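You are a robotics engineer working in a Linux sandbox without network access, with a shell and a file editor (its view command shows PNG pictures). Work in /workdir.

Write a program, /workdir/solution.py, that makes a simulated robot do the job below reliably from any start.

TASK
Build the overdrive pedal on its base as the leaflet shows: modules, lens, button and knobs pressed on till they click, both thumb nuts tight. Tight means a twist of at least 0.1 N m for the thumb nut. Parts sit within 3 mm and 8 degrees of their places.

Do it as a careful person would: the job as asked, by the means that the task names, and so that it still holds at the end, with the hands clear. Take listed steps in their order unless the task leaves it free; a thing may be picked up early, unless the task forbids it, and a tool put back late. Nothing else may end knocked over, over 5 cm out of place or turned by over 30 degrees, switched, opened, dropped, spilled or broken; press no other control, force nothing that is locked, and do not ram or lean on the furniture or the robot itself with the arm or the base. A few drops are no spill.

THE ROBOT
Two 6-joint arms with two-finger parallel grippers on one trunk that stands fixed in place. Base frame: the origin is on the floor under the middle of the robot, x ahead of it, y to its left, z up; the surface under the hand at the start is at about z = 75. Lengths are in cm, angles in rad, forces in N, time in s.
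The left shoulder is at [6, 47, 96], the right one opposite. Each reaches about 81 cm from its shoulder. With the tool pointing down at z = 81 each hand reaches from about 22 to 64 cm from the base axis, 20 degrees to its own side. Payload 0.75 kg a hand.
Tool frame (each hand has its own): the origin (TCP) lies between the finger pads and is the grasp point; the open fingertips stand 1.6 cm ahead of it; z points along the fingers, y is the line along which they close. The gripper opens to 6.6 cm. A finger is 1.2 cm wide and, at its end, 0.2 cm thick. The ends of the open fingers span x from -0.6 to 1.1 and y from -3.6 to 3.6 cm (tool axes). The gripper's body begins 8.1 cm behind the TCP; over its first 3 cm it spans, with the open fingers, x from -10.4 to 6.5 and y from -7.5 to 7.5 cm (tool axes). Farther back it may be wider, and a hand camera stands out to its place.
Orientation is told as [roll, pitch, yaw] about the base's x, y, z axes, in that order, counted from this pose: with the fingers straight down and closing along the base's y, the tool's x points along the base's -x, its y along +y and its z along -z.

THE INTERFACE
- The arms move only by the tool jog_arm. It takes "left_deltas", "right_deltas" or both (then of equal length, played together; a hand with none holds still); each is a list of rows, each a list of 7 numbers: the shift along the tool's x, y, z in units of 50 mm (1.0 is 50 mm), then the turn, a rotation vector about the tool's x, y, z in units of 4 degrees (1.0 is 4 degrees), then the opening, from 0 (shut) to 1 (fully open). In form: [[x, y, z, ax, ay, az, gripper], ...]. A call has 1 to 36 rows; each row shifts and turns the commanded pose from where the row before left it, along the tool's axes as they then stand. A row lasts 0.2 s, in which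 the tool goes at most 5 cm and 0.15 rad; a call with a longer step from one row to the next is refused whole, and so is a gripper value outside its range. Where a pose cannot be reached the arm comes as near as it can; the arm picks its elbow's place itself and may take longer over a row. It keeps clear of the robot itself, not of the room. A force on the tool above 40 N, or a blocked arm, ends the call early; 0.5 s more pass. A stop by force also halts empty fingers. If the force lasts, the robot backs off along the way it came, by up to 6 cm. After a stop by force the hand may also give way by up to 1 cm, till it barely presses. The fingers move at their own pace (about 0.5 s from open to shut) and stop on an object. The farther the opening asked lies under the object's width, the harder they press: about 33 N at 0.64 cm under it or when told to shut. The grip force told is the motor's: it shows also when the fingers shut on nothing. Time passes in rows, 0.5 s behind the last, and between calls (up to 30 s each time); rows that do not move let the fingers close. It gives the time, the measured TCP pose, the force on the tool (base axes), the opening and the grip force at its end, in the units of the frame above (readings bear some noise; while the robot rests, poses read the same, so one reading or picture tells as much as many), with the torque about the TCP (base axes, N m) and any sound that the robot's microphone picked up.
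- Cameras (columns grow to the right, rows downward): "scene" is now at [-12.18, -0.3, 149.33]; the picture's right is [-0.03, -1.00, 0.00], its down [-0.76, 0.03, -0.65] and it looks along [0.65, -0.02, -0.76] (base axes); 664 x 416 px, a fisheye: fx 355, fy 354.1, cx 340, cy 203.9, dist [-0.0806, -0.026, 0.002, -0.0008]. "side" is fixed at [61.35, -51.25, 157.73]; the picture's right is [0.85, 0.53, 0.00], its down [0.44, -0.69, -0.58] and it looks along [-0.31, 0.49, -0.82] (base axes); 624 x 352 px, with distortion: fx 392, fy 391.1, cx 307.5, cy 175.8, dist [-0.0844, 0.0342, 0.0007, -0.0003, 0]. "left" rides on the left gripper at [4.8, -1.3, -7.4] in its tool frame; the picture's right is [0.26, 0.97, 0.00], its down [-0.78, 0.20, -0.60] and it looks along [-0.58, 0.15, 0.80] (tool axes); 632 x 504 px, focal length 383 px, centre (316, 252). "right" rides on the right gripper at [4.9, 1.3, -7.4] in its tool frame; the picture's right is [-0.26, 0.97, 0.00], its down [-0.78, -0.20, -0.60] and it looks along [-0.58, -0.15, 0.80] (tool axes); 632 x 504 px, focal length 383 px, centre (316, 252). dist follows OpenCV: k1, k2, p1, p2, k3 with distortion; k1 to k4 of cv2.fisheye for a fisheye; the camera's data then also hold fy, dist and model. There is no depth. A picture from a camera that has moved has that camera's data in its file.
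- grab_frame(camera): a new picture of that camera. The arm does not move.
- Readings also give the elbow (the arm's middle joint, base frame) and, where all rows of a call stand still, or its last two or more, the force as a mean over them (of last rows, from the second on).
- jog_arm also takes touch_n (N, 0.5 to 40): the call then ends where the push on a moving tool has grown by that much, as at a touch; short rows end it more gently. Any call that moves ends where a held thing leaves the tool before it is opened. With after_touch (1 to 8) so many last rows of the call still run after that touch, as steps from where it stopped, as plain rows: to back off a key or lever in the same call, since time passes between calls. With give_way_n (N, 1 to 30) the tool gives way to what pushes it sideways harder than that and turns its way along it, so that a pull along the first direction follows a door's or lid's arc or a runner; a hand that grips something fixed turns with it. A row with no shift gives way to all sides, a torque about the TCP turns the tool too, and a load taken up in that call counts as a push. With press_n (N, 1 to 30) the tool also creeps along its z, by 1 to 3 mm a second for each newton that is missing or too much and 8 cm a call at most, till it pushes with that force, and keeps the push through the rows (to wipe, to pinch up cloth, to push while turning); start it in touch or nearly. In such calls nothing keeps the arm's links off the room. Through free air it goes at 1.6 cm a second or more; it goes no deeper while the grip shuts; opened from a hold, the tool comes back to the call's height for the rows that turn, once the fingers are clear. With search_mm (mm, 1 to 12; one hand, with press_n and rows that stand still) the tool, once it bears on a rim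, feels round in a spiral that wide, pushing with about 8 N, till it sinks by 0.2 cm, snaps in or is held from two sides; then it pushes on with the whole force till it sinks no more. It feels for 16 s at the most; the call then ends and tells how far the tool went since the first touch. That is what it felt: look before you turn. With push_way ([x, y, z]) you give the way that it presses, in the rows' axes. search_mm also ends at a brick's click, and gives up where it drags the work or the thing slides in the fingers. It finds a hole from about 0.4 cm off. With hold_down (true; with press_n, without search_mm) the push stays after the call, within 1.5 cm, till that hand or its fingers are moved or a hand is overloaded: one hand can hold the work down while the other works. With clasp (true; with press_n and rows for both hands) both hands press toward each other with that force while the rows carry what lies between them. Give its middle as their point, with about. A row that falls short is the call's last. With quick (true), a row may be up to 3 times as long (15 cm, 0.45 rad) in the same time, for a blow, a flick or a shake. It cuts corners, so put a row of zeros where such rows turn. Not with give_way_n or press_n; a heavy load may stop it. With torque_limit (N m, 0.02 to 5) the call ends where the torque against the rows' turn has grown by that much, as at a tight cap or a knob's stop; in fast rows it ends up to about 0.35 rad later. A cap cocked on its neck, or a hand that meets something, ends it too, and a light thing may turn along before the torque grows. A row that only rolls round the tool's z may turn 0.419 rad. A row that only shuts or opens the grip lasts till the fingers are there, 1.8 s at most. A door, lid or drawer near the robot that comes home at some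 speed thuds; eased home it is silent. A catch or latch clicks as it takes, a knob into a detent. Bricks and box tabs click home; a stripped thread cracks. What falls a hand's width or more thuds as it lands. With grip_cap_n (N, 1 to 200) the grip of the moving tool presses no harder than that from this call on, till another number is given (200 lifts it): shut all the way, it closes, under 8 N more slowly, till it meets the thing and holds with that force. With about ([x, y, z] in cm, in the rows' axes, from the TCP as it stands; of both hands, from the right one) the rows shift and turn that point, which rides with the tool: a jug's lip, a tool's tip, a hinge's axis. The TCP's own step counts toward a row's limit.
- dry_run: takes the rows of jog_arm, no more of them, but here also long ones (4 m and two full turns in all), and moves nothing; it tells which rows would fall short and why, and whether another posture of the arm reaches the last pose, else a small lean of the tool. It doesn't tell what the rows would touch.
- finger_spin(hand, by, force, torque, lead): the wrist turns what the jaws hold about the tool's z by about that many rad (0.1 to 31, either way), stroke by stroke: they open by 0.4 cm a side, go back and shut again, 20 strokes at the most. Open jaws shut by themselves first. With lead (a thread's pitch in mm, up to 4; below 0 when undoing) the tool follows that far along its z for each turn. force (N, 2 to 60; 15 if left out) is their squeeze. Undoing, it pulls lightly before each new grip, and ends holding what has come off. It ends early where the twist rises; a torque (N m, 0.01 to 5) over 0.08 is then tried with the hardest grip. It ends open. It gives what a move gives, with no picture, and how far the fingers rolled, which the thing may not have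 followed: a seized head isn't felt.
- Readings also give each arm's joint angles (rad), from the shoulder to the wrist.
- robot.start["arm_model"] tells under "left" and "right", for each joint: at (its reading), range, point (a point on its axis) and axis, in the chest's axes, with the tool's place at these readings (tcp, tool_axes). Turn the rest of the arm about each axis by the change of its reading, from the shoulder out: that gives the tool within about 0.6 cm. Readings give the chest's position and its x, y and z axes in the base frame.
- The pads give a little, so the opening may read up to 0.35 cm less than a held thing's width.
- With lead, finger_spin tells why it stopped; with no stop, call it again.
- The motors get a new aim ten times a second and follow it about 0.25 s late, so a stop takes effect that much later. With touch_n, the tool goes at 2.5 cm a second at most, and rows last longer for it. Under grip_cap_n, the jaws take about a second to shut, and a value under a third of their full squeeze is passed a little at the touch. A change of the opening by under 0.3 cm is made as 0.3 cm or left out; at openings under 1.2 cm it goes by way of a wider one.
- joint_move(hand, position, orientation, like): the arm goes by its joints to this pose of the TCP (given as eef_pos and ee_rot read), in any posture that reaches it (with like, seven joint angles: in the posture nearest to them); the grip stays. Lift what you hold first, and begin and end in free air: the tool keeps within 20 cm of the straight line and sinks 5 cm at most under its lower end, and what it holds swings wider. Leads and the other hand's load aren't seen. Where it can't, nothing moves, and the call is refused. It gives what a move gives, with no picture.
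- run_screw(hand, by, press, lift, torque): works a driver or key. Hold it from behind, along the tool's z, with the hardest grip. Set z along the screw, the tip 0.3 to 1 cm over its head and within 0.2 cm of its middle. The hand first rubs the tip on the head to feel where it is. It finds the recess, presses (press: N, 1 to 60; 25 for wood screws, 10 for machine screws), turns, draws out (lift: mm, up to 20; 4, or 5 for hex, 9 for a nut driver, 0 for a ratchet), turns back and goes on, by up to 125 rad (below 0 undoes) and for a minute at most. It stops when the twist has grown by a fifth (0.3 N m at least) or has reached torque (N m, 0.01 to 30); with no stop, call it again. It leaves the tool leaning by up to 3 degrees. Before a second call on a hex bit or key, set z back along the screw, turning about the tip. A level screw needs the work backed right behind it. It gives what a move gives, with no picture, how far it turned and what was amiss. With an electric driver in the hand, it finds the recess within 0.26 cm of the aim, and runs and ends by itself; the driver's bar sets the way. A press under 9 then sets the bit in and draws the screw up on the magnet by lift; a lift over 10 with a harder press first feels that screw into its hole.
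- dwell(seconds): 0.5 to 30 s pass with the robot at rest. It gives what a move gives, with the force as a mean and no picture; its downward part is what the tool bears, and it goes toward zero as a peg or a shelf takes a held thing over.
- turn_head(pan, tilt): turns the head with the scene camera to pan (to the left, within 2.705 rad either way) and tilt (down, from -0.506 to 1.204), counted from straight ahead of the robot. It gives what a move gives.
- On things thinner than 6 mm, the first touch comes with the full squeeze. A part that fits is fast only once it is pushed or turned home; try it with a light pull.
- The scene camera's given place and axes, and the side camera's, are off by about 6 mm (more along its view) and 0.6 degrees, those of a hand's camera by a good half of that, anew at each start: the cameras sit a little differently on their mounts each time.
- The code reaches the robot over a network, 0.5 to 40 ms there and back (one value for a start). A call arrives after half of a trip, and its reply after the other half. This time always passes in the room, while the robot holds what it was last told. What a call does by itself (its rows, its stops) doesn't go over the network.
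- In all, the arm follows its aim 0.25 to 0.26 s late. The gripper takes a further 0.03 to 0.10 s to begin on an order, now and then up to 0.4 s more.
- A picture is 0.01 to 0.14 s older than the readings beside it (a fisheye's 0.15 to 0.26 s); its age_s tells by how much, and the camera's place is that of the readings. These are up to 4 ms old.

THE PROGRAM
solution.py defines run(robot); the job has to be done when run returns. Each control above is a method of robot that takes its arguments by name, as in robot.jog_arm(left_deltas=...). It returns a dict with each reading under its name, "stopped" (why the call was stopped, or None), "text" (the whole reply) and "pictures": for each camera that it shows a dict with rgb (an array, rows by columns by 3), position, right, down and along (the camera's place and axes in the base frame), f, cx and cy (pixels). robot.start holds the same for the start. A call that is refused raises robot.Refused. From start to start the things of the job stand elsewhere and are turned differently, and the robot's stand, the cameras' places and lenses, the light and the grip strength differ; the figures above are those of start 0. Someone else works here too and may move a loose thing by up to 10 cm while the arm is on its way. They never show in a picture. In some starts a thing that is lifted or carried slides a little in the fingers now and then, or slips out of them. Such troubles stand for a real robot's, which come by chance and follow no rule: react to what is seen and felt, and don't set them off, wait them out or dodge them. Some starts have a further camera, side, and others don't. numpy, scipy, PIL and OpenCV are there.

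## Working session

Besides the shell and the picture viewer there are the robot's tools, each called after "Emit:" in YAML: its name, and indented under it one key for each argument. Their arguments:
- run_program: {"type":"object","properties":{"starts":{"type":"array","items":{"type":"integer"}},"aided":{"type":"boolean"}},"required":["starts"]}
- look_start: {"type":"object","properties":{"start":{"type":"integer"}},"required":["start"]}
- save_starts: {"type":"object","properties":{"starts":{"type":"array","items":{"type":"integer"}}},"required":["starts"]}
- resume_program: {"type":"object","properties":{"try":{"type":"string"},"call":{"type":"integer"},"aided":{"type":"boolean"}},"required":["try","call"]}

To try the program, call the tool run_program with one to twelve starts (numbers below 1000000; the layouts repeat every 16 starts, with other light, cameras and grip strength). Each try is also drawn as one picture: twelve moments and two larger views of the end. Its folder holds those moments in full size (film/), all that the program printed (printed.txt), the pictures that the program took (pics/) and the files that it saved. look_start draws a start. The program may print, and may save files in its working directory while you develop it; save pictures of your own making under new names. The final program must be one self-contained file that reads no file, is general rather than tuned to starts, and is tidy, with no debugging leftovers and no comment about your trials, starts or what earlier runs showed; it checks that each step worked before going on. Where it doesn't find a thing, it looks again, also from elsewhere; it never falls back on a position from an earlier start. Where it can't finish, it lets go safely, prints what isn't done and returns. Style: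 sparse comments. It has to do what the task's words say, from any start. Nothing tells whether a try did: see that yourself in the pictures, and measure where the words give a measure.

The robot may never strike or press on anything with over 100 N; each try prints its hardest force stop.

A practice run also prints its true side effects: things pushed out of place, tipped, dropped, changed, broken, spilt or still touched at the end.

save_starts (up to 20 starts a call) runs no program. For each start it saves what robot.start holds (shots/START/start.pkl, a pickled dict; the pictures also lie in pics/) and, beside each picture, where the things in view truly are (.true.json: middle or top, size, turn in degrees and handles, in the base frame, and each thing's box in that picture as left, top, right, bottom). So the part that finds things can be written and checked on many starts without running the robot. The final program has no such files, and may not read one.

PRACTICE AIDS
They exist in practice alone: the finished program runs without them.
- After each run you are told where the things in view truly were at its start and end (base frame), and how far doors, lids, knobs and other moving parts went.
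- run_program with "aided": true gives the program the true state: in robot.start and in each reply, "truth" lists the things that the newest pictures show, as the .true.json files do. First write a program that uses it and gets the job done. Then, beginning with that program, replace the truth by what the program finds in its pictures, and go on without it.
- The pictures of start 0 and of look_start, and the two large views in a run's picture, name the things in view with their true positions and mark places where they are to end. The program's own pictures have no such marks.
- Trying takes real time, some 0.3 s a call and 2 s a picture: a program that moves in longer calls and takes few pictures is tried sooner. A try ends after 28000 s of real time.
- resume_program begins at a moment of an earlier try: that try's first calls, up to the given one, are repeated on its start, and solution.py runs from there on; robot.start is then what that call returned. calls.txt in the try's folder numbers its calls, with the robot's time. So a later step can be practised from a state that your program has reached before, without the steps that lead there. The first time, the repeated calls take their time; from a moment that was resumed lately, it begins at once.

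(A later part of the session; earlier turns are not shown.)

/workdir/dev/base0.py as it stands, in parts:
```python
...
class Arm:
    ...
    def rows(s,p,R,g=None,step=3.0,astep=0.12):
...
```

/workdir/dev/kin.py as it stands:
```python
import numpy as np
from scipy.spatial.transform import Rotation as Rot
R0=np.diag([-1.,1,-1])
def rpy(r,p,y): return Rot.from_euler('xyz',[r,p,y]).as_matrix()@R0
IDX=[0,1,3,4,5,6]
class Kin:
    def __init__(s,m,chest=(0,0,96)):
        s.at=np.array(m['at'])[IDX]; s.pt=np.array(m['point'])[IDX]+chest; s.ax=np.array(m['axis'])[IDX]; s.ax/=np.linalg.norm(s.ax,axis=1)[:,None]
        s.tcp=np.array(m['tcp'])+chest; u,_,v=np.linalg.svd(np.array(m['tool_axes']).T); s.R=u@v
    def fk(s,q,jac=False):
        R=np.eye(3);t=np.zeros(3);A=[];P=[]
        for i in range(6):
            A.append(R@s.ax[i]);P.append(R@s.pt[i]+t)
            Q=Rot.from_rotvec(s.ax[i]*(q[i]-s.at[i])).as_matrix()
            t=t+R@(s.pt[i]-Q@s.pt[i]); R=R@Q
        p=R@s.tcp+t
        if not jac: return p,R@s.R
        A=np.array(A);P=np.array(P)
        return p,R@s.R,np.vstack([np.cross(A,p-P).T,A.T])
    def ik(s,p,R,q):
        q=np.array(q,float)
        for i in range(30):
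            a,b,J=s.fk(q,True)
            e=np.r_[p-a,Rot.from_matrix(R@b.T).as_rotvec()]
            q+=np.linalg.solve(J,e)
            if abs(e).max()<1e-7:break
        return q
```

View /workdir/pics/m.png

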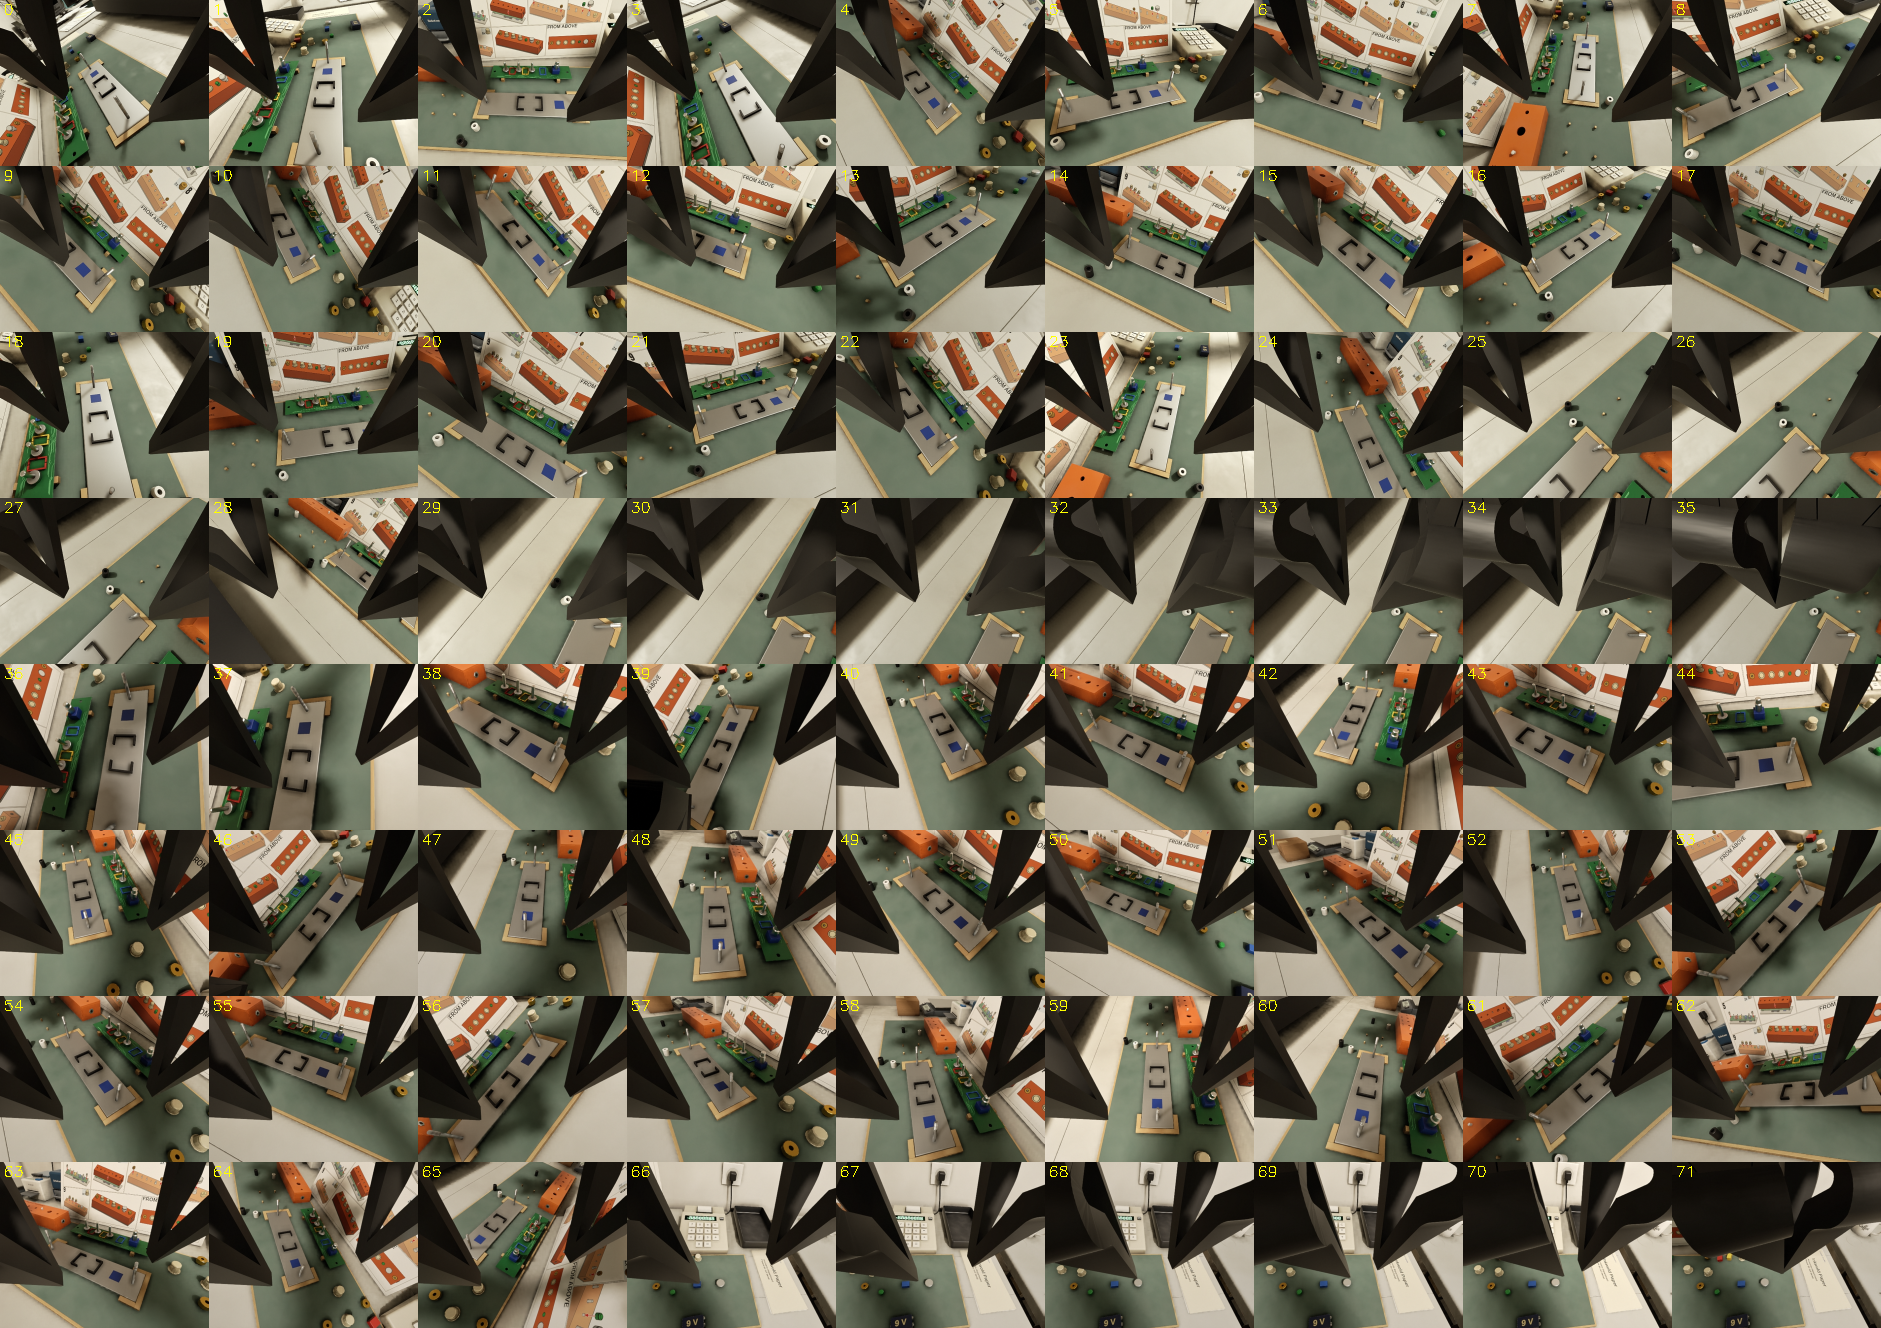

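```bash
cd /workdir; cat > dev/ba.py <<'E'
import sys,pickle,cv2,numpy as np
from scipy.spatial.transform import Rotation as Rot
from scipy.optimize import least_squares
from scipy.sparse import lil_matrix
np.set_printoptions(precision=2,suppress=True,linewidth=200)
run=sys.argv[1]
st,log=pickle.load(open(run+'/log.pkl','rb'))
idx=[i for i in range(len(log)) if i%36<30]
P=[log[i][4]['pictures'][log[i][0]] for i in idx]; H=[log[i][0] for i in idx]
def cam(p):
    R=np.array([p['right'],p['down'],p['along']]).T; u,_,v=np.linalg.svd(R); return np.array(p['position']),u@v
C0=[cam(p) for p in P]
mask={}
for h in('left','right'):
    m=np.percentile([p['rgb'].max(2) for p,hh in zip(P,H) if hh==h],85,axis=0)
    mask[h]=cv2.erode((m>85).astype(np.uint8)*255,np.ones((7,7)))
sift=cv2.SIFT_create(contrastThreshold=0.025,enable_precise_upscale=True)
F=[sift.detectAndCompute(cv2.cvtColor(p['rgb'],cv2.COLOR_RGB2GRAY),mask[h]) for p,h in zip(P,H)]
KP=[np.array([k.pt for k in f[0]]) for f in F]
bf=cv2.BFMatcher()
par={}
def find(a):
    while par.setdefault(a,a)!=a: a=par[a]
    return a
Km=np.array([[383,0,315.5],[0,383,251.5],[0,0,1.]])
for i in range(len(P)):
    for j in range(i):
        if C0[i][1][:,2]@C0[j][1][:,2]<0.75: continue
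        m=[a for a,b in bf.knnMatch(F[i][1],F[j][1],k=2) if a.distance<0.7*b.distance]
        if len(m)<15: continue
        a=KP[i][[x.queryIdx for x in m]];b=KP[j][[x.trainIdx for x in m]]
        E,inl=cv2.findEssentialMat(a,b,Km,cv2.RANSAC,0.999,0.7)
        if inl is None or inl.sum()<15: continue
        for x,k in zip(m,inl[:,0]):
            if k: par[find((i,x.queryIdx))]=find((j,x.trainIdx))
tr={}
for a in list(par): tr.setdefault(find(a),[]).append(a)
tr=[t for t in tr.values() if len(t)>=4 and len({a for a,b in t})==len(t)]
def tri(t,C):
    A=np.zeros((3,3));b=np.zeros(3)
    for i,k in t:
        d=C[i][1]@np.r_[(KP[i][k]-[315.5,251.5])/383,1];d/=np.linalg.norm(d);M=np.eye(3)-np.outer(d,d);A+=M;b+=M@C[i][0]
    return np.linalg.solve(A,b),np.linalg.eigvalsh(A)[0]/len(t)
tr=[t for t in tr if tri(t,C0)[1]>0.004]
gc=[]
for n,i in enumerate(idx):
    for t in log[i][4]['truth']:
        if 'box' in t and max(t['size'])<2.5:
            b=np.array(t['box'],float); c=(b[:2]+b[2:])/2
            if b[0]>2 and b[1]>2 and b[2]<629 and b[3]<501 and mask[H[n]][int(b[1]):int(b[3]),int(b[0]):int(b[2])].min()>0: gc.append((n,t['centre'],c))
gi=np.array([g[0] for g in gc]);gX=np.array([g[1] for g in gc]);gu=np.array([g[2] for g in gc])
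N=len(P);p0=np.array([c[0] for c in C0]);R0=np.array([c[1] for c in C0])
def cams(x): return p0+x[:6*N].reshape(N,6)[:,:3], Rot.from_rotvec(x[:6*N].reshape(N,6)[:,3:]).as_matrix()@R0
def proj(p,R,X,k):
    Y=np.einsum('nji,nj->ni',R,X-p);u=Y[:,:2]/Y[:,2:]; return u*(1+k[3]*(u**2).sum(1)[:,None])*(383+k[0])+[315.5+k[1],251.5+k[2]]
x=np.zeros(6*N+4)
for n in range(N):
    s=gi==n
    f=lambda y:np.r_[(proj(p0[n]+y[:3],np.repeat((Rot.from_rotvec(y[3:]).as_matrix()@R0[n])[None],s.sum(),0),gX[s],np.zeros(4))-gu[s]).ravel(),y[:3]/0.7,y[3:]/0.05]
    x[6*n:6*n+6]=least_squares(f,np.zeros(6),loss='soft_l1').x
X=None
for it in range(4):
    p,R=cams(x);C=list(zip(p,R))
    X=np.array([tri(t,C)[0] for t in tr])
    oi=np.array([a for t in tr for a,b in t]);oj=np.array([j for j,t in enumerate(tr) for a in t]);ou=np.array([KP[a][b] for t in tr for a,b in t])
    def res(z):
        p,R=cams(z);k=z[6*N:6*N+4]*[1,1,1,0.01];Xs=z[6*N+4:].reshape(-1,3)
        return np.r_[(proj(p[oi],R[oi],Xs[oj],k)-ou).ravel()/0.4,(proj(p[gi],R[gi],gX,k)-gu).ravel()/1.0,(z[:6*N].reshape(N,6)/[2,2,2,.1,.1,.1]).ravel()]
    z=np.r_[x,X.ravel()]
    import scipy.sparse as sp, scipy.sparse.linalg as sl
    for g in range(8):
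        r=res(z);no=2*len(oi);ng=2*len(gi);rows=[];cols=[];vals=[]
        ci=np.r_[np.repeat(oi,2),np.repeat(gi,2),np.repeat(np.arange(N),6)]
        for a in range(6):
            d=np.zeros(len(z));d[a:6*N:6]=1e-6;rows.append(np.arange(len(r)));cols.append(ci*6+a);vals.append((res(z+d)-r)/1e-6)
        for a in range(4):
            d=np.zeros(len(z));d[6*N+a]=1e-6;rows.append(np.arange(len(r)));cols.append(np.full(len(r),6*N+a));vals.append((res(z+d)-r)/1e-6*(it>0))
        for a in range(3):
            d=np.zeros(len(z));d[6*N+4+a::3]=1e-6;rows.append(np.arange(no));cols.append(6*N+4+np.repeat(oj,2)*3+a);vals.append(((res(z+d)-r)/1e-6)[:no])
        J=sp.csr_matrix((np.concatenate(vals),(np.concatenate(rows),np.concatenate(cols))),shape=(len(r),len(z)))
        w=1/(1+(r/(6 if it==0 else 2))**2)
        z=z-sl.spsolve((J.T@sp.diags(w)@J+1e-3*sp.eye(len(z))).tocsc(),J.T@(w*r))
    x=z[:6*N+4];r=res(z);e=np.hypot(*(r[:no].reshape(-1,2).T))*0.4
    print(len(tr),np.median(e),'gc',np.median(abs(r[no:no+ng])),np.median(r[no:no+ng].reshape(-1,2),0),x[6*N:])
    bad=set(oj[e>(4 if it==0 else 1.5)]);Xk=z[6*N+4:].reshape(-1,3);tr=[t for j,t in enumerate(tr) if j not in bad]
p,R=cams(x)
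out=[]
for n,i in enumerate(idx):
    nn=(oi==n).sum()
    if n%3==0: print(i,H[n],nn,(gi==n).sum(),x[6*n:6*n+3],np.degrees(x[6*n+3:6*n+6]))
    out.append((i,p[n],R[n],nn,(gi==n).sum()))
pickle.dump((out,Xk,x[6*N:]),open(run+'/ba.pkl','wb'))
E
time python3 dev/ba.py runs/004_start0;  python3 dev/ba.py runs/004_start2
```

```text
Traceback (most recent call last):
  File "/workdir/dev/ba.py", line 60, in <module>
    x[6*n:6*n+6]=least_squares(f,np.zeros(6),loss='soft_l1').x
                 ~~~~~~~~~~~~~^^^^^^^^^^^^^^^^^^^^^^^^^^^^^^
  File "/workdir/dev/ba.py", line 59, in <lambda>
    f=lambda y:np.r_[(proj(p0[n]+y[:3],np.repeat((Rot.from_rotvec(y[3:]).as_matrix()@R0[n])[None],s.sum(),0),gX[s],np.zeros(4))-gu[s]).ravel(),y[:3]/0.7,y[3:]/0.05]
                      ~~~~^^^^^^^^^^^^^^^^^^^^^^^^^^^^^^^^^^^^^^^^^^^^^^^^^^^^^^^^^^^^^^^^^^^^^^^^^^^^^^^^^^^^^^^^^^^^^^^^^^^^^
  File "/workdir/dev/ba.py", line 55, in proj
    Y=np.einsum('nji,nj->ni',R,X-p);u=Y[:,:2]/Y[:,2:]; return u*(1+k[3]*(u**2).sum(1)[:,None])*(383+k[0])+[315.5+k[1],251.5+k[2]]
                               ~^~
ValueError: operands could not be broadcast together with shapes (0,) (3,) 

real	1m4.630s
user	1m7.172s
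sys	0m0.624s
Traceback (most recent call last):
  File "/workdir/dev/ba.py", line 60, in <module>
    x[6*n:6*n+6]=least_squares(f,np.zeros(6),loss='soft_l1').x
                 ~~~~~~~~~~~~~^^^^^^^^^^^^^^^^^^^^^^^^^^^^^^
  File "/workdir/dev/ba.py", line 59, in <lambda>
    f=lambda y:np.r_[(proj(p0[n]+y[:3],np.repeat((Rot.from_rotvec(y[3:]).as_matrix()@R0[n])[None],s.sum(),0),gX[s],np.zeros(4))-gu[s]).ravel(),y[:3]/0.7,y[3:]/0.05]
                      ~~~~^^^^^^^^^^^^^^^^^^^^^^^^^^^^^^^^^^^^^^^^^^^^^^^^^^^^^^^^^^^^^^^^^^^^^^^^^^^^^^^^^^^^^^^^^^^^^^^^^^^^^
  File "/workdir/dev/ba.py", line 55, in proj
    Y=np.einsum('nji,nj->ni',R,X-p);u=Y[:,:2]/Y[:,2:]; return u*(1+k[3]*(u**2).sum(1)[:,None])*(383+k[0])+[315.5+k[1],251.5+k[2]]
                               ~^~
ValueError: operands could not be broadcast together with shapes (0,) (3,) 
```

```bash
cd /workdir; python3 - <<'E'
import pickle
st,log=pickle.load(open('runs/004_start0/log.pkl','rb'))
for i in (2,38): print([(t['name'],t.get('box')) for t in log[i][4]['truth']], [list(t) for t in log[i][4]['truth']][0], len(log[i][3].get('truth',[])))
print([t.get('box') for t in st['truth']])
E
```

```text
[('block battery', None), ('long spacer', None), ('long spacer', None), ('pedal circuit board', None), ('short spacer', None), ('short spacer', None), ('pedal cover', None), ('tone module', None), ('tone module', None), ('tone module', None), ('thumb nut', None), ('thumb nut', None), ('lamp lens', None), ('foot button', None), ('pedal knob', None), ('pedal knob', None)] ['name', 'centre', 'size', 'yaw', 'tilt', 'foot_top_z'] 16
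[('block battery', None), ('long spacer', None), ('long spacer', None), ('pedal circuit board', None), ('short spacer', None), ('short spacer', None), ('pedal cover', None), ('tone module', None), ('tone module', None), ('tone module', None), ('thumb nut', None), ('thumb nut', None), ('lamp lens', None), ('foot button', None), ('pedal knob', None), ('pedal knob', None)] ['name', 'centre', 'size', 'yaw', 'tilt', 'foot_top_z'] 16
[None, None, None, None, None, None, None, None, None, None, None, None, None, None, None, None]
```

```bash
cd /workdir; python3 - <<'E'
s=open('dev/ba.py').read()
a=s.index("gc=[]");b=s.index("N=len(P)")
s=s[:a]+"gi=np.zeros(0,int);gX=np.zeros((0,3));gu=np.zeros((0,2))\n"+s[b:]
a=s.index("for n in range(N):\n    s=gi==n");b=s.index("X=None")
s=s[:a]+'''
def ground(p,R):
    gc=[]
    for n,i in enumerate(idx):
        hsv=cv2.cvtColor(P[n]['rgb'],cv2.COLOR_RGB2HSV).astype(int);h,sa,v=hsv[...,0],hsv[...,1],hsv[...,2]
        r,g,b=P[n]['rgb'].astype(float).transpose(2,0,1)+4
        for t in st['truth']:
            m={'thumb nut':r>1.25*g,'lamp lens':g>1.5*r,'short spacer':(r>0.98*g)&(v>60),'foot button':(r>0.98*g)&(v>50),'pedal knob':(r>0.99*g)&(v>40)}.get(t['name'])
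            if m is None or t['centre'][0]>51 or t['foot_top_z'][0]<75.5: continue
            d=(np.array(t['centre'])-p[n])@R[n]
            if d[2]<5 or d[2]>40: continue
            u=d[:2]/d[2]*383+[315.5,251.5];rad=t['size'][0]/2*383/d[2]
            if not(2*rad<u[0]<632-2*rad and 2*rad<u[1]<504-2*rad) or mask[H[n]][int(u[1]-2*rad):int(u[1]+2*rad),int(u[0]-2*rad):int(u[0]+2*rad)].min()==0: continue
            k,lab,stt,cen=cv2.connectedComponentsWithStats(m.astype(np.uint8))
            for j in range(1,k):
                if np.linalg.norm(cen[j]-u)<1.3*383/d[2] and 0.9<stt[j,4]/(3.14*rad**2)<2.4: gc.append((n,t['centre'],stt[j,:2]+(stt[j,2:4]-1)/2))
    return np.array([g[0] for g in gc]),np.array([g[1] for g in gc]),np.array([g[2] for g in gc])
'''+s[b:]
s=s.replace("for it in range(4):\n    p,R=cams(x);","for it in range(5):\n    p,R=cams(x)\n    if it>=2: gi,gX,gu=ground(p,R)\n    ")
s=s.replace("w=1/(1+(r/(6 if it==0 else 2))**2)","w=1/(1+(r/(max(3,60/2**g) if it==0 else 2))**2)").replace("for g in range(8)","for g in range(12)").replace("*(it>0))","*(it>2))").replace("/[2,2,2,.1,.1,.1]","/[.7,.7,.7,.05,.05,.05]")
open('dev/ba.py','w').write(s)
E
(python3 dev/ba.py runs/004_start0 2>&1 | grep -v -i -e warn -e 'ret' > /tmp/a0 &  python3 dev/ba.py runs/004_start2 2>&1 | grep -v -i -e warn -e ret > /tmp/a2; wait); cat /tmp/a0 /tmp/a2 | cut -c1-200
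```

```text
590 0.34299904801602266 gc nan [nan nan] [0. 0. 0. 0.]
492 0.267796709883583 gc nan [nan nan] [0. 0. 0. 0.]
409 0.2228020069605261 gc 0.660707066057526 [-0.21 -0.02] [0. 0. 0. 0.]
407 0.22253630857050655 gc 0.6604259070841749 [-0.21 -0.1 ] [ 3.39 -0.22  1.77  0.33]
406 0.22295760629821762 gc 0.6586406083854399 [-0.22 -0.16] [ 3.4  -0.23  1.76  0.34]
0 left 20 0 [ 0.12 -0.85  0.3 ] [ 4.09 -2.77 -7.14]
3 left 22 2 [-0.09 -0.65  0.25] [ 3.68 -3.21 -5.95]
6 left 91 1 [-0.4   0.62 -0.54] [ 2.91 -4.   -5.99]
9 left 75 1 [-0.87  0.34 -0.74] [ 3.94 -4.4  -6.12]
12 left 50 1 [-0.52  0.61 -0.67] [ 2.63 -4.35 -5.8 ]
15 left 51 0 [-0.77  0.48 -0.58] [ 3.22 -3.69 -6.52]
18 left 24 1 [ 0.13 -0.51  0.18] [ 2.81 -2.64 -5.68]
21 left 26 1 [ 0.27  0.55 -0.32] [ 1.7  -2.72 -6.04]
24 left 56 0 [-0.84  0.27 -0.47] [ 3.5  -3.41 -6.49]
27 left 0 0 [0. 0. 0.] [0. 0. 0.]
36 right 17 1 [ 0.84 -0.61 -0.89] [-3.63  0.67  0.51]
39 right 38 1 [ 0.84 -0.57 -0.75] [-3.08  0.52  0.93]
42 right 6 2 [ 0.26  0.29 -0.08] [-1.67  2.7   0.68]
45 right 23 1 [ 0.18  0.23 -0.19] [-1.66  1.67  0.12]
48 right 53 0 [ 0.33  0.11 -0.1 ] [-2.11  1.44  1.36]
51 right 87 0 [ 0.44  0.01 -0.05] [-2.6   0.58  0.4 ]
54 right 34 0 [ 0.4   0.19 -0.01] [-1.71  1.12  0.2 ]
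57 right 56 1 [ 0.37  0.24 -0.15] [-1.68  1.2   0.45]
60 right 26 0 [0.25 0.05 0.07] [-2.31  1.64  0.71]
63 right 117 0 [ 0.59  0.19 -0.35] [-1.87  0.64  0.17]
665 0.36210771699030186 gc nan [nan nan] [0. 0. 0. 0.]
569 0.30809684892792355 gc nan [nan nan] [0. 0. 0. 0.]
462 0.25852369176994355 gc 0.27197185565982807 [-0.06  0.  ] [0. 0. 0. 0.]
461 0.2569612672748835 gc 0.30331234572804533 [-0.05 -0.03] [ 1.54 -0.44  0.39  0.2 ]
459 0.25677596684582077 gc 0.2923593804725897 [-0.07 -0.04] [ 1.67 -0.45  0.42  0.21]
0 left 27 0 [-0.3   0.21 -0.37] [-0.68  1.71  4.02]
3 left 95 0 [ 0.18 -0.13 -0.71] [-0.06  1.12  3.43]
6 left 69 0 [ 0.74 -0.   -0.68] [-0.73  1.39  3.47]
9 left 55 0 [ 0.26  0.19 -0.74] [-0.41  0.81  3.31]
12 left 104 1 [-0.03 -0.39 -0.86] [-0.4   0.39  3.99]
15 left 76 0 [ 0.49  0.23 -0.74] [-0.51  1.64  2.82]
18 left 0 1 [-0.17 -0.09 -0.01] [-0.59  1.03  0.69]
21 left 0 1 [-0.24  0.02 -0.01] [0.09 1.67 0.63]
24 left 1 0 [-0.19  0.23 -0.11] [1.03 1.96 2.27]
27 left 1 0 [-0.03 -0.08  0.14] [ -2.55 -12.8   -1.58]
36 right 39 1 [-0.34 -0.2  -0.03] [-0.4   0.95 -3.69]
39 right 43 1 [-0.65 -0.24 -0.17] [ 0.07  1.   -3.59]
42 right 33 0 [ 0.14 -0.05 -0.07] [-0.34  0.69 -2.85]
45 right 80 1 [-0.49 -0.05 -0.21] [ 0.53  1.54 -3.52]
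48 right 38 1 [-0.4  -0.51 -0.06] [-0.54  1.95 -3.31]
51 right 108 0 [ 0.18  0.29 -0.3 ] [ 0.59  0.5  -3.73]
54 right 23 1 [-0.38 -0.58 -0.45] [ 0.67  2.22 -2.73]
57 right 38 1 [-0.65 -0.21 -0.13] [-0.17  1.02 -3.76]
60 right 40 1 [-0.5  -0.15 -0.14] [ 0.2   1.86 -3.35]
63 right 47 0 [ 0.6  -0.55 -0.14] [ 0.07  1.25 -2.42]
```

```bash
cd /workdir; cat > dev/kfit.py <<'E'
import sys,pickle;sys.path.insert(0,'dev')
from kin import *
from scipy.optimize import least_squares
np.set_printoptions(precision=2,suppress=True,linewidth=200)
for run in sys.argv[2:]:
  st,log=pickle.load(open(run+'/log.pkl','rb'))
  out=pickle.load(open(run+'/'+sys.argv[1],'rb'))[0]
  for h in('left','right'):
    K=Kin(st['arm_model'][h],st['chest position'])
    Dt=[]
    for i,p,R,nn,ng in out:
        if log[i][0]!=h or nn<24: continue
        r=log[i][3];pic=log[i][4]['pictures'][h]
        Rc=np.array([pic['right'],pic['down'],pic['along']]).T;pc=np.array(pic['position'])
        q=np.array(r[h+'_joint angles'])[IDX]
        q=K.ik(np.array(r[h+'_eef_pos']),rpy(*r[h+'_ee_rot']),q)
        a,b,J=K.fk(q,True)
        qp=np.array(log[i-1][3][h+'_joint angles'])[IDX]
        # joint-space discrepancy
        dR=R@Rc.T; pt=p+dR@(a-pc)
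        e=np.r_[pt-a,Rot.from_matrix(dR).as_rotvec()]
        Jw=J.copy()
        com=a-b[:,2]*12
        tau=(J[:3]+np.cross(J[3:].T,com-a).T)[2]
        Dt.append((q,np.sign(q-qp),e,J,b,tau))
    def model(x,q,s,J,b,tau,use):
        dq=x[:6]+use[0]*x[12:18]*tau/30+use[1]*x[18:24]*s
        a0,b0=K.fk(q);a1,b1=K.fk(q+dq)
        a1=a1+b1@x[6:9]; b1=b1@Rot.from_rotvec(x[9:12]).as_matrix()
        return np.r_[a1-a0,Rot.from_matrix(b1@b0.T).as_rotvec()]
    for use in((0,0),(1,0),(1,1)):
        f=lambda x:np.r_[np.concatenate([(model(x,q,s,J,b,tau,use)-e)/[.1,.1,.1,.004,.004,.004] for q,s,e,J,b,tau in Dt]),x[:6]/0.06,x[6:9]/0.4,x[9:12]/0.007,x[12:]/0.03]
        o=least_squares(f,np.zeros(24),loss='soft_l1');x=o.x
        r=o.fun[:6*len(Dt)].reshape(-1,6)*[1,1,1,.229,.229,.229]
        print(run[-6:],h,len(Dt),use,'rms mm/deg',r.std(0),'\n    off',np.degrees(x[:6]),'mount',x[6:9],np.degrees(x[9:12]),'grav',np.degrees(x[12:18]),'lash',np.degrees(x[18:]))
E
python3 dev/kfit.py ba.pkl runs/004_start0 runs/004_start2
```

```text
start0 left 21 (0, 0) rms mm/deg [0.98 1.09 1.13 0.2  0.3  0.45] 
    off [ 1.18  0.07  0.09 -3.55  0.39 -4.18] mount [-0.24  0.21  0.03] [-0.05 -0.39  0.04] grav [0. 0. 0. 0. 0. 0.] lash [0. 0. 0. 0. 0. 0.]
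start0 left 21 (1, 0) rms mm/deg [0.97 0.92 1.05 0.16 0.28 0.45] 
    off [ 1.21  0.13 -1.77 -3.63  0.44 -4.13] mount [-0.22  0.18  0.19] [-0.02 -0.3   0.04] grav [ 0.    0.16 -1.93  0.36 -1.43 -0.  ] lash [0. 0. 0. 0. 0. 0.]
start0 left 21 (1, 1) rms mm/deg [0.93 0.87 1.1  0.13 0.27 0.16] 
    off [ 1.22  0.08 -1.71 -3.65  0.6  -3.9 ] mount [-0.21  0.19  0.25] [-0.01 -0.28  0.04] grav [-0.    0.16 -1.81  0.27 -0.97 -0.  ] lash [-0.03 -0.01 -0.04 -0.03 -0.1  -0.47]
start0 right 23 (0, 0) rms mm/deg [0.91 1.19 1.02 0.27 0.18 0.44] 
    off [-0.46  1.1  -1.64 -0.18  3.05 -1.2 ] mount [-0.5   0.03  0.1 ] [ 0.23 -0.28 -0.02] grav [0. 0. 0. 0. 0. 0.] lash [0. 0. 0. 0. 0. 0.]
start0 right 23 (1, 0) rms mm/deg [0.89 1.22 0.91 0.26 0.17 0.45] 
    off [-0.45  1.63 -2.34 -0.22  3.08 -1.18] mount [-0.5   0.03  0.18] [ 0.18 -0.25 -0.02] grav [ 0.    0.35 -0.66 -0.81 -1.44  0.  ] lash [0. 0. 0. 0. 0. 0.]
start0 right 23 (1, 1) rms mm/deg [0.91 0.87 0.92 0.21 0.21 0.19] 
    off [-0.42  1.59 -2.42 -0.2   3.08 -1.29] mount [-0.43  0.02  0.21] [ 0.15 -0.15 -0.02] grav [-0.    0.34 -0.73 -1.92 -0.61 -0.  ] lash [-0.09  0.    0.02  0.07 -0.09 -0.46]
start2 left 17 (0, 0) rms mm/deg [1.67 1.22 1.67 0.23 0.13 0.32] 
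    off [-0.2   0.11  0.9   0.31 -0.62  3.31] mount [-0.16  0.01  0.22] [-0.03 -0.07 -0.03] grav [0. 0. 0. 0. 0. 0.] lash [0. 0. 0. 0. 0. 0.]
start2 left 17 (1, 0) rms mm/deg [1.57 1.25 1.64 0.2  0.13 0.32] 
    off [-0.19 -0.32 -0.1   0.26 -0.57  3.34] mount [-0.15 -0.01  0.38] [ 0.02  0.   -0.03] grav [ 0.   -0.11 -1.06  1.14 -1.26 -0.  ] lash [0. 0. 0. 0. 0. 0.]
start2 left 17 (1, 1) rms mm/deg [1.13 1.2  1.37 0.21 0.13 0.23] 
    off [-0.21 -1.34 -0.1   0.23 -0.5   3.46] mount [-0.04 -0.01  0.31] [ 0.05  0.07 -0.03] grav [-0.   -0.77 -0.84  0.03 -0.59 -0.  ] lash [-0.12 -0.09 -0.01  0.08 -0.12 -0.33]
start2 right 28 (0, 0) rms mm/deg [0.86 1.22 0.77 0.24 0.16 0.36] 
    off [-0.38 -0.43  0.7   0.18  0.51  2.92] mount [-0.17  0.21  0.2 ] [-0.35 -0.16  0.03] grav [0. 0. 0. 0. 0. 0.] lash [0. 0. 0. 0. 0. 0.]
start2 right 28 (1, 0) rms mm/deg [0.84 1.14 0.67 0.22 0.15 0.36] 
    off [-0.38  0.58 -0.72  0.17  0.49  2.92] mount [-0.14  0.23  0.2 ] [-0.37 -0.14  0.03] grav [-0.    0.58 -1.4   0.82 -0.48 -0.  ] lash [0. 0. 0. 0. 0. 0.]
start2 right 28 (1, 1) rms mm/deg [0.8  0.8  0.78 0.18 0.14 0.18] 
    off [-0.4   0.63 -1.1   0.21  0.51  2.78] mount [-0.1   0.22  0.22] [-0.36 -0.08  0.03] grav [-0.    0.61 -1.75 -0.08  0.11 -0.  ] lash [-0.05 -0.03 -0.07  0.04 -0.16 -0.35]
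```

```bash
cd /workdir
cat > dev/ortho.py <<'E'
import sys,pickle,cv2,numpy as np
run='runs/004_start0'
st,log=pickle.load(open(run+'/log.pkl','rb'))
out,Xk,k=pickle.load(open(run+'/ba.pkl','rb'))
def ortho(z,x0,x1,y0,y1,s=60):
    Y,X=np.meshgrid(np.arange(y1,y0,-1/s),np.arange(x1,x0,-1/s))
    W=np.dstack([X,Y,X*0+z]);L=[]
    for i,p,R,nn,ng in out:
        if nn<40: continue
        h=log[i][0];im=log[i][4]['pictures'][h]['rgb']
        d=(W-p)@R;u=d[...,:2]/d[...,2:];u=(u*(1+k[3]*.01*(u**2).sum(2)[...,None])*(383+k[0])+[315.5+k[1],251.5+k[2]]).astype(np.float32)
        o=cv2.remap(im,u[...,0],u[...,1],cv2.INTER_CUBIC).astype(np.float32)
        m=cv2.remap(M[h],u[...,0],u[...,1],cv2.INTER_NEAREST); o[m==0]=np.nan; L.append(o)
    o=np.nan_to_num(np.nanmedian(L,0)); o=np.clip(o*1.3,0,255).astype(np.uint8)[...,::-1].copy()
    for y in range(int(np.ceil(y0)),int(y1)+1):
        c=int((y1-y)*s);cv2.line(o,(c,0),(c,10),(0,255,255));cv2.putText(o,str(y),(c-8,24),0,0.45,(0,255,255))
    for x in range(int(np.ceil(x0)),int(x1)+1):
        c=int((x1-x)*s);cv2.line(o,(0,c),(10,c),(0,255,255));cv2.putText(o,str(x),(12,c+4),0,0.45,(0,255,255))
    return o
M={}
for h in('left','right'):
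    m=np.percentile([l[4]['pictures'][h]['rgb'].max(2) for j,l in enumerate(log) if l[0]==h and j%36<30],85,axis=0)
    M[h]=cv2.erode((m>85).astype(np.uint8)*255,np.ones((7,7)))
cv2.imwrite('pics/m.png',np.vstack([ortho(77.1,49,55,-8,18),ortho(76.3,37.5,46.5,-8,18)]))
E
python3 dev/ortho.py 2>/dev/null; python3 - <<'E'
import pickle,cv2,numpy as np
st,log=pickle.load(open('/workdir/runs/004_start0/log.pkl','rb'))
g=lambda i:log[i][4]['pictures'][log[i][0]]['rgb'][::-1,::-1,::-1]
cv2.imwrite('/workdir/pics/m2.png',np.hstack([cv2.resize(g(44)[80:400,0:480],None,fx=2,fy=2,interpolation=cv2.INTER_CUBIC),cv2.resize(g(60)[150:470,200:632],None,fx=2,fy=2,interpolation=cv2.INTER_CUBIC)]))
E
```

```text
(no output)
```

View /workdir/pics/m.png

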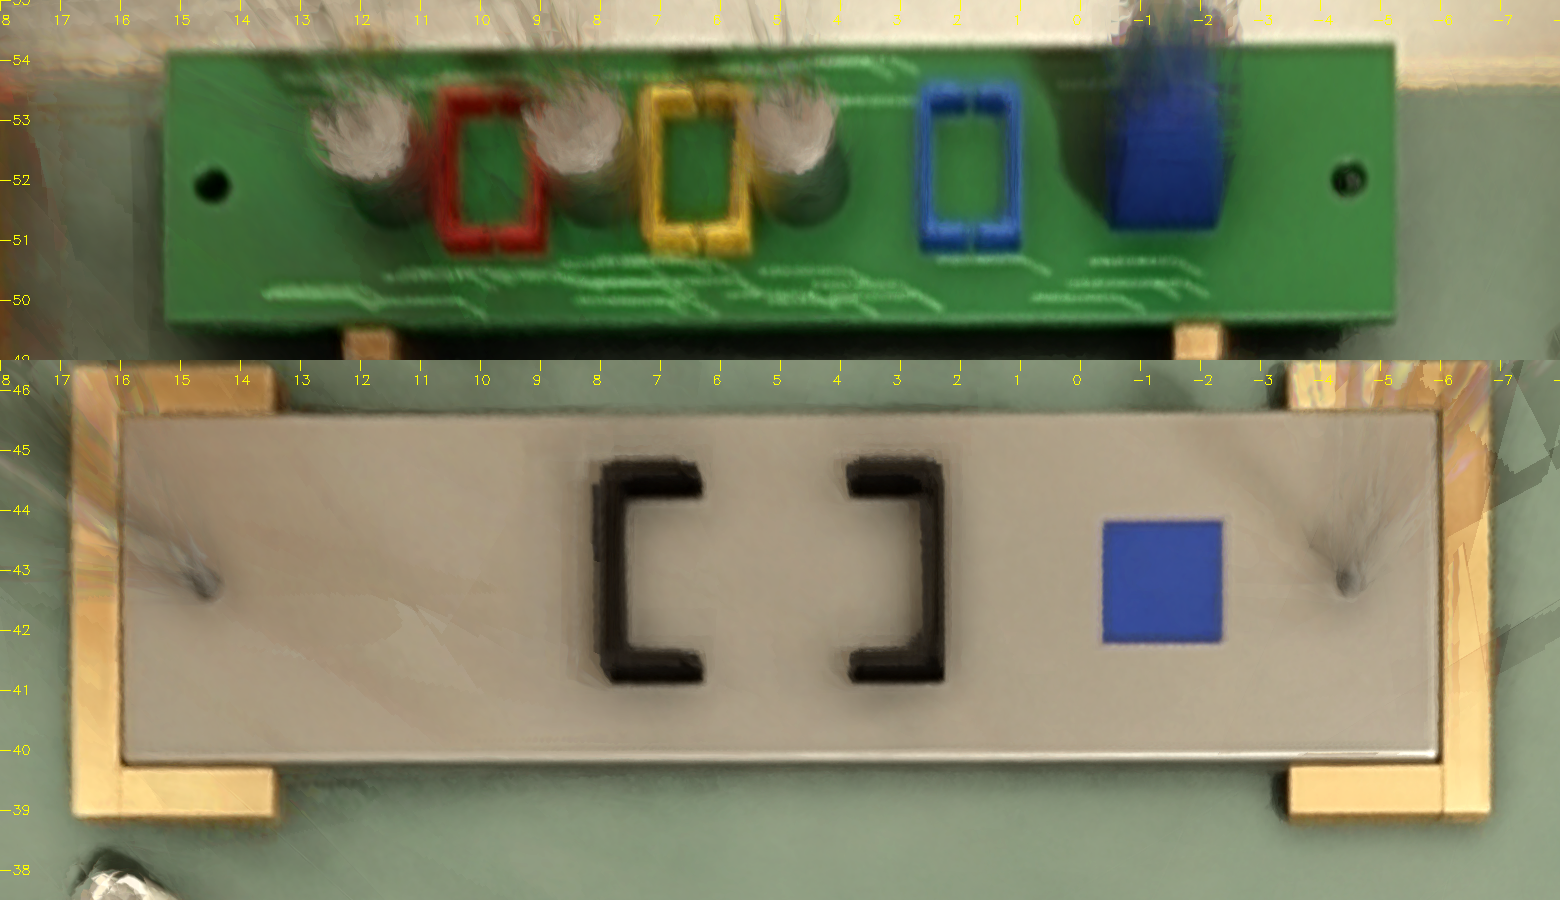

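View /workdir/pics/m2.png

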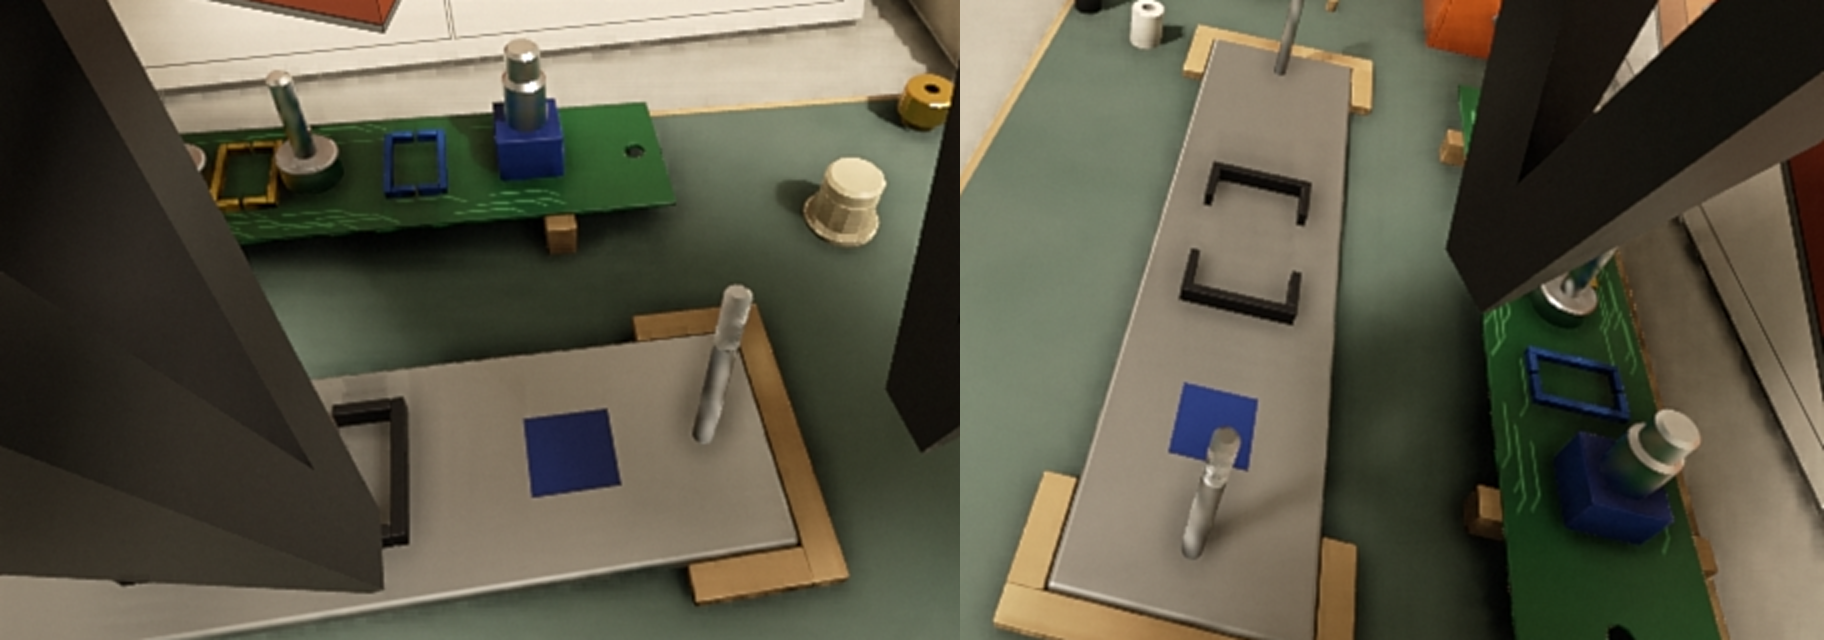

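```bash
cd /workdir; cat > dev/base1.py <<'E'
import pickle,cv2
D=np.pi/180
class Arm:
    def __init__(s,robot,n):
        s.r=robot;s.n=n;s.last=robot.start;s.K=Kin(robot.start['arm_model'][n]);s.qc=s.q().copy();s.g=1.;s.sg=1 if n=='left' else -1
    def q(s):
        r=s.last;return s.K.ik(np.array(r[s.n+'_eef_pos']),rpy(*r[s.n+'_ee_rot']),np.array(r[s.n+'_joint angles'])[IDX])
    def play(s,qs,g=None,**kw):
        if g is not None: s.g=g
        p,R=s.K.fk(s.qc);rows=[]
        for q in qs:
            a,b=s.K.fk(q);rows.append([float(x) for x in[*(R.T@(a-p)/5),*(Rot.from_matrix(R.T@b).as_rotvec()/(4*D)),s.g]]);p,R=a,b
        for i in range(0,len(rows),36): s.last=s.r.jog_arm(**{s.n+'_deltas':rows[i:i+36]},**kw)
        s.qc=np.array(qs[-1])
        if s.last['stopped'] or 'short' in s.last['text']: print('STOP',s.last['stopped'],s.last['text'][:200])
    def goq(s,q,n=1,g=None,**kw):
        d=q-s.qc;n=int(max(n,np.ceil(abs(d).sum()/0.14),np.ceil(abs(d[:3]).sum()/0.06)));s.play([s.qc+d*(i+1)/n for i in range(n)],g,**kw)
    def ik(s,p,R):
        p=np.array(p,float);w=p-20*R[:,2]-[6,47*s.sg,96];a=np.arctan2(w[1],w[0]);yaw=np.arctan2(-R[1,0],-R[0,0]) if abs(R[2,0])<0.9 else np.arctan2(R[1,2],R[0,2])
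        r=(yaw-a+np.pi)%(2*np.pi)-np.pi
        return s.K.ik(p,R,[-s.sg*a,0.4,1.2,0,1.3,s.sg*r])
    def go(s,p,R,g=None,**kw):
        q=s.ik(p,R);assert q[2]>0.15 and abs(q[5])<3.03 and abs(q[3])<3 and -1.8<q[4]<2.18,q
        s.goq(q,g=g,**kw)
    def line(s,p,n=2,g=None,**kw):
        a,R=s.K.fk(s.qc);s.play([s.K.ik(a+(np.array(p)-a)*(i+1)/n,R,s.qc) for i in range(n)],g,**kw)
    def snap(s,tag=''):
        r=s.r.grab_frame(camera=s.n);LOG.append((s.n,tag,s.qc.copy(),s.last,r));return r
LOG=[]
def tool(az,tilt=0,roll=0): return Rot.from_euler('ZY',[az*D,-tilt*D]).as_matrix()@rpy(0,0,roll*D)
E
cat dev/kin.py dev/base1.py > solution.py; cat >> solution.py <<'E'
def run(robot):
    L=Arm(robot,'left');R=Arm(robot,'right');S=[]
    R.go([26,-36,102],tool(0)); L.go([42,14,92],tool(-42))
    for j in range(6):
        for n in (1,5):
            for sg in(1,-1):
                for i in range(14):
                    q=L.qc.copy();q[j]+=sg*(0.001*(2 if n==1 else 2) if i>1 else (0.012 if j in(1,2) else 0.006))
                    L.goq(q,n);S.append((j,n,sg,L.qc.copy(),L.q(),L.last['left_wrist_force'],L.last['left_ft_torque']))
    p,Rm=L.K.fk(L.qc)
    for d in(4,5,6,7,8,9): print(d,np.linalg.norm(p+Rm@[-d,0,-20]-[6,47,96]).round(2),robot.dry_run(left_deltas=[[-d/5,0,0,0,0,0,1]])['text'][:110])
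    L.go([37,5,85],tool(0),g=0); L.snap('press')
    for z in (79,78,77.5,77,76.5,76,75.5,75,74.5,74,73.5,73,74,75,76,77,78,80):
        L.line([37,5,z],3); L.snap('press'); print(z,L.last['left_eef_pos'],L.last['left_wrist_force'],np.round((L.q()-L.qc)*1e3))
    L.line([37,5,90],4)
    pickle.dump((robot.start,LOG,S),open('log.pkl','wb'))
E
```

```text
(no output)
```

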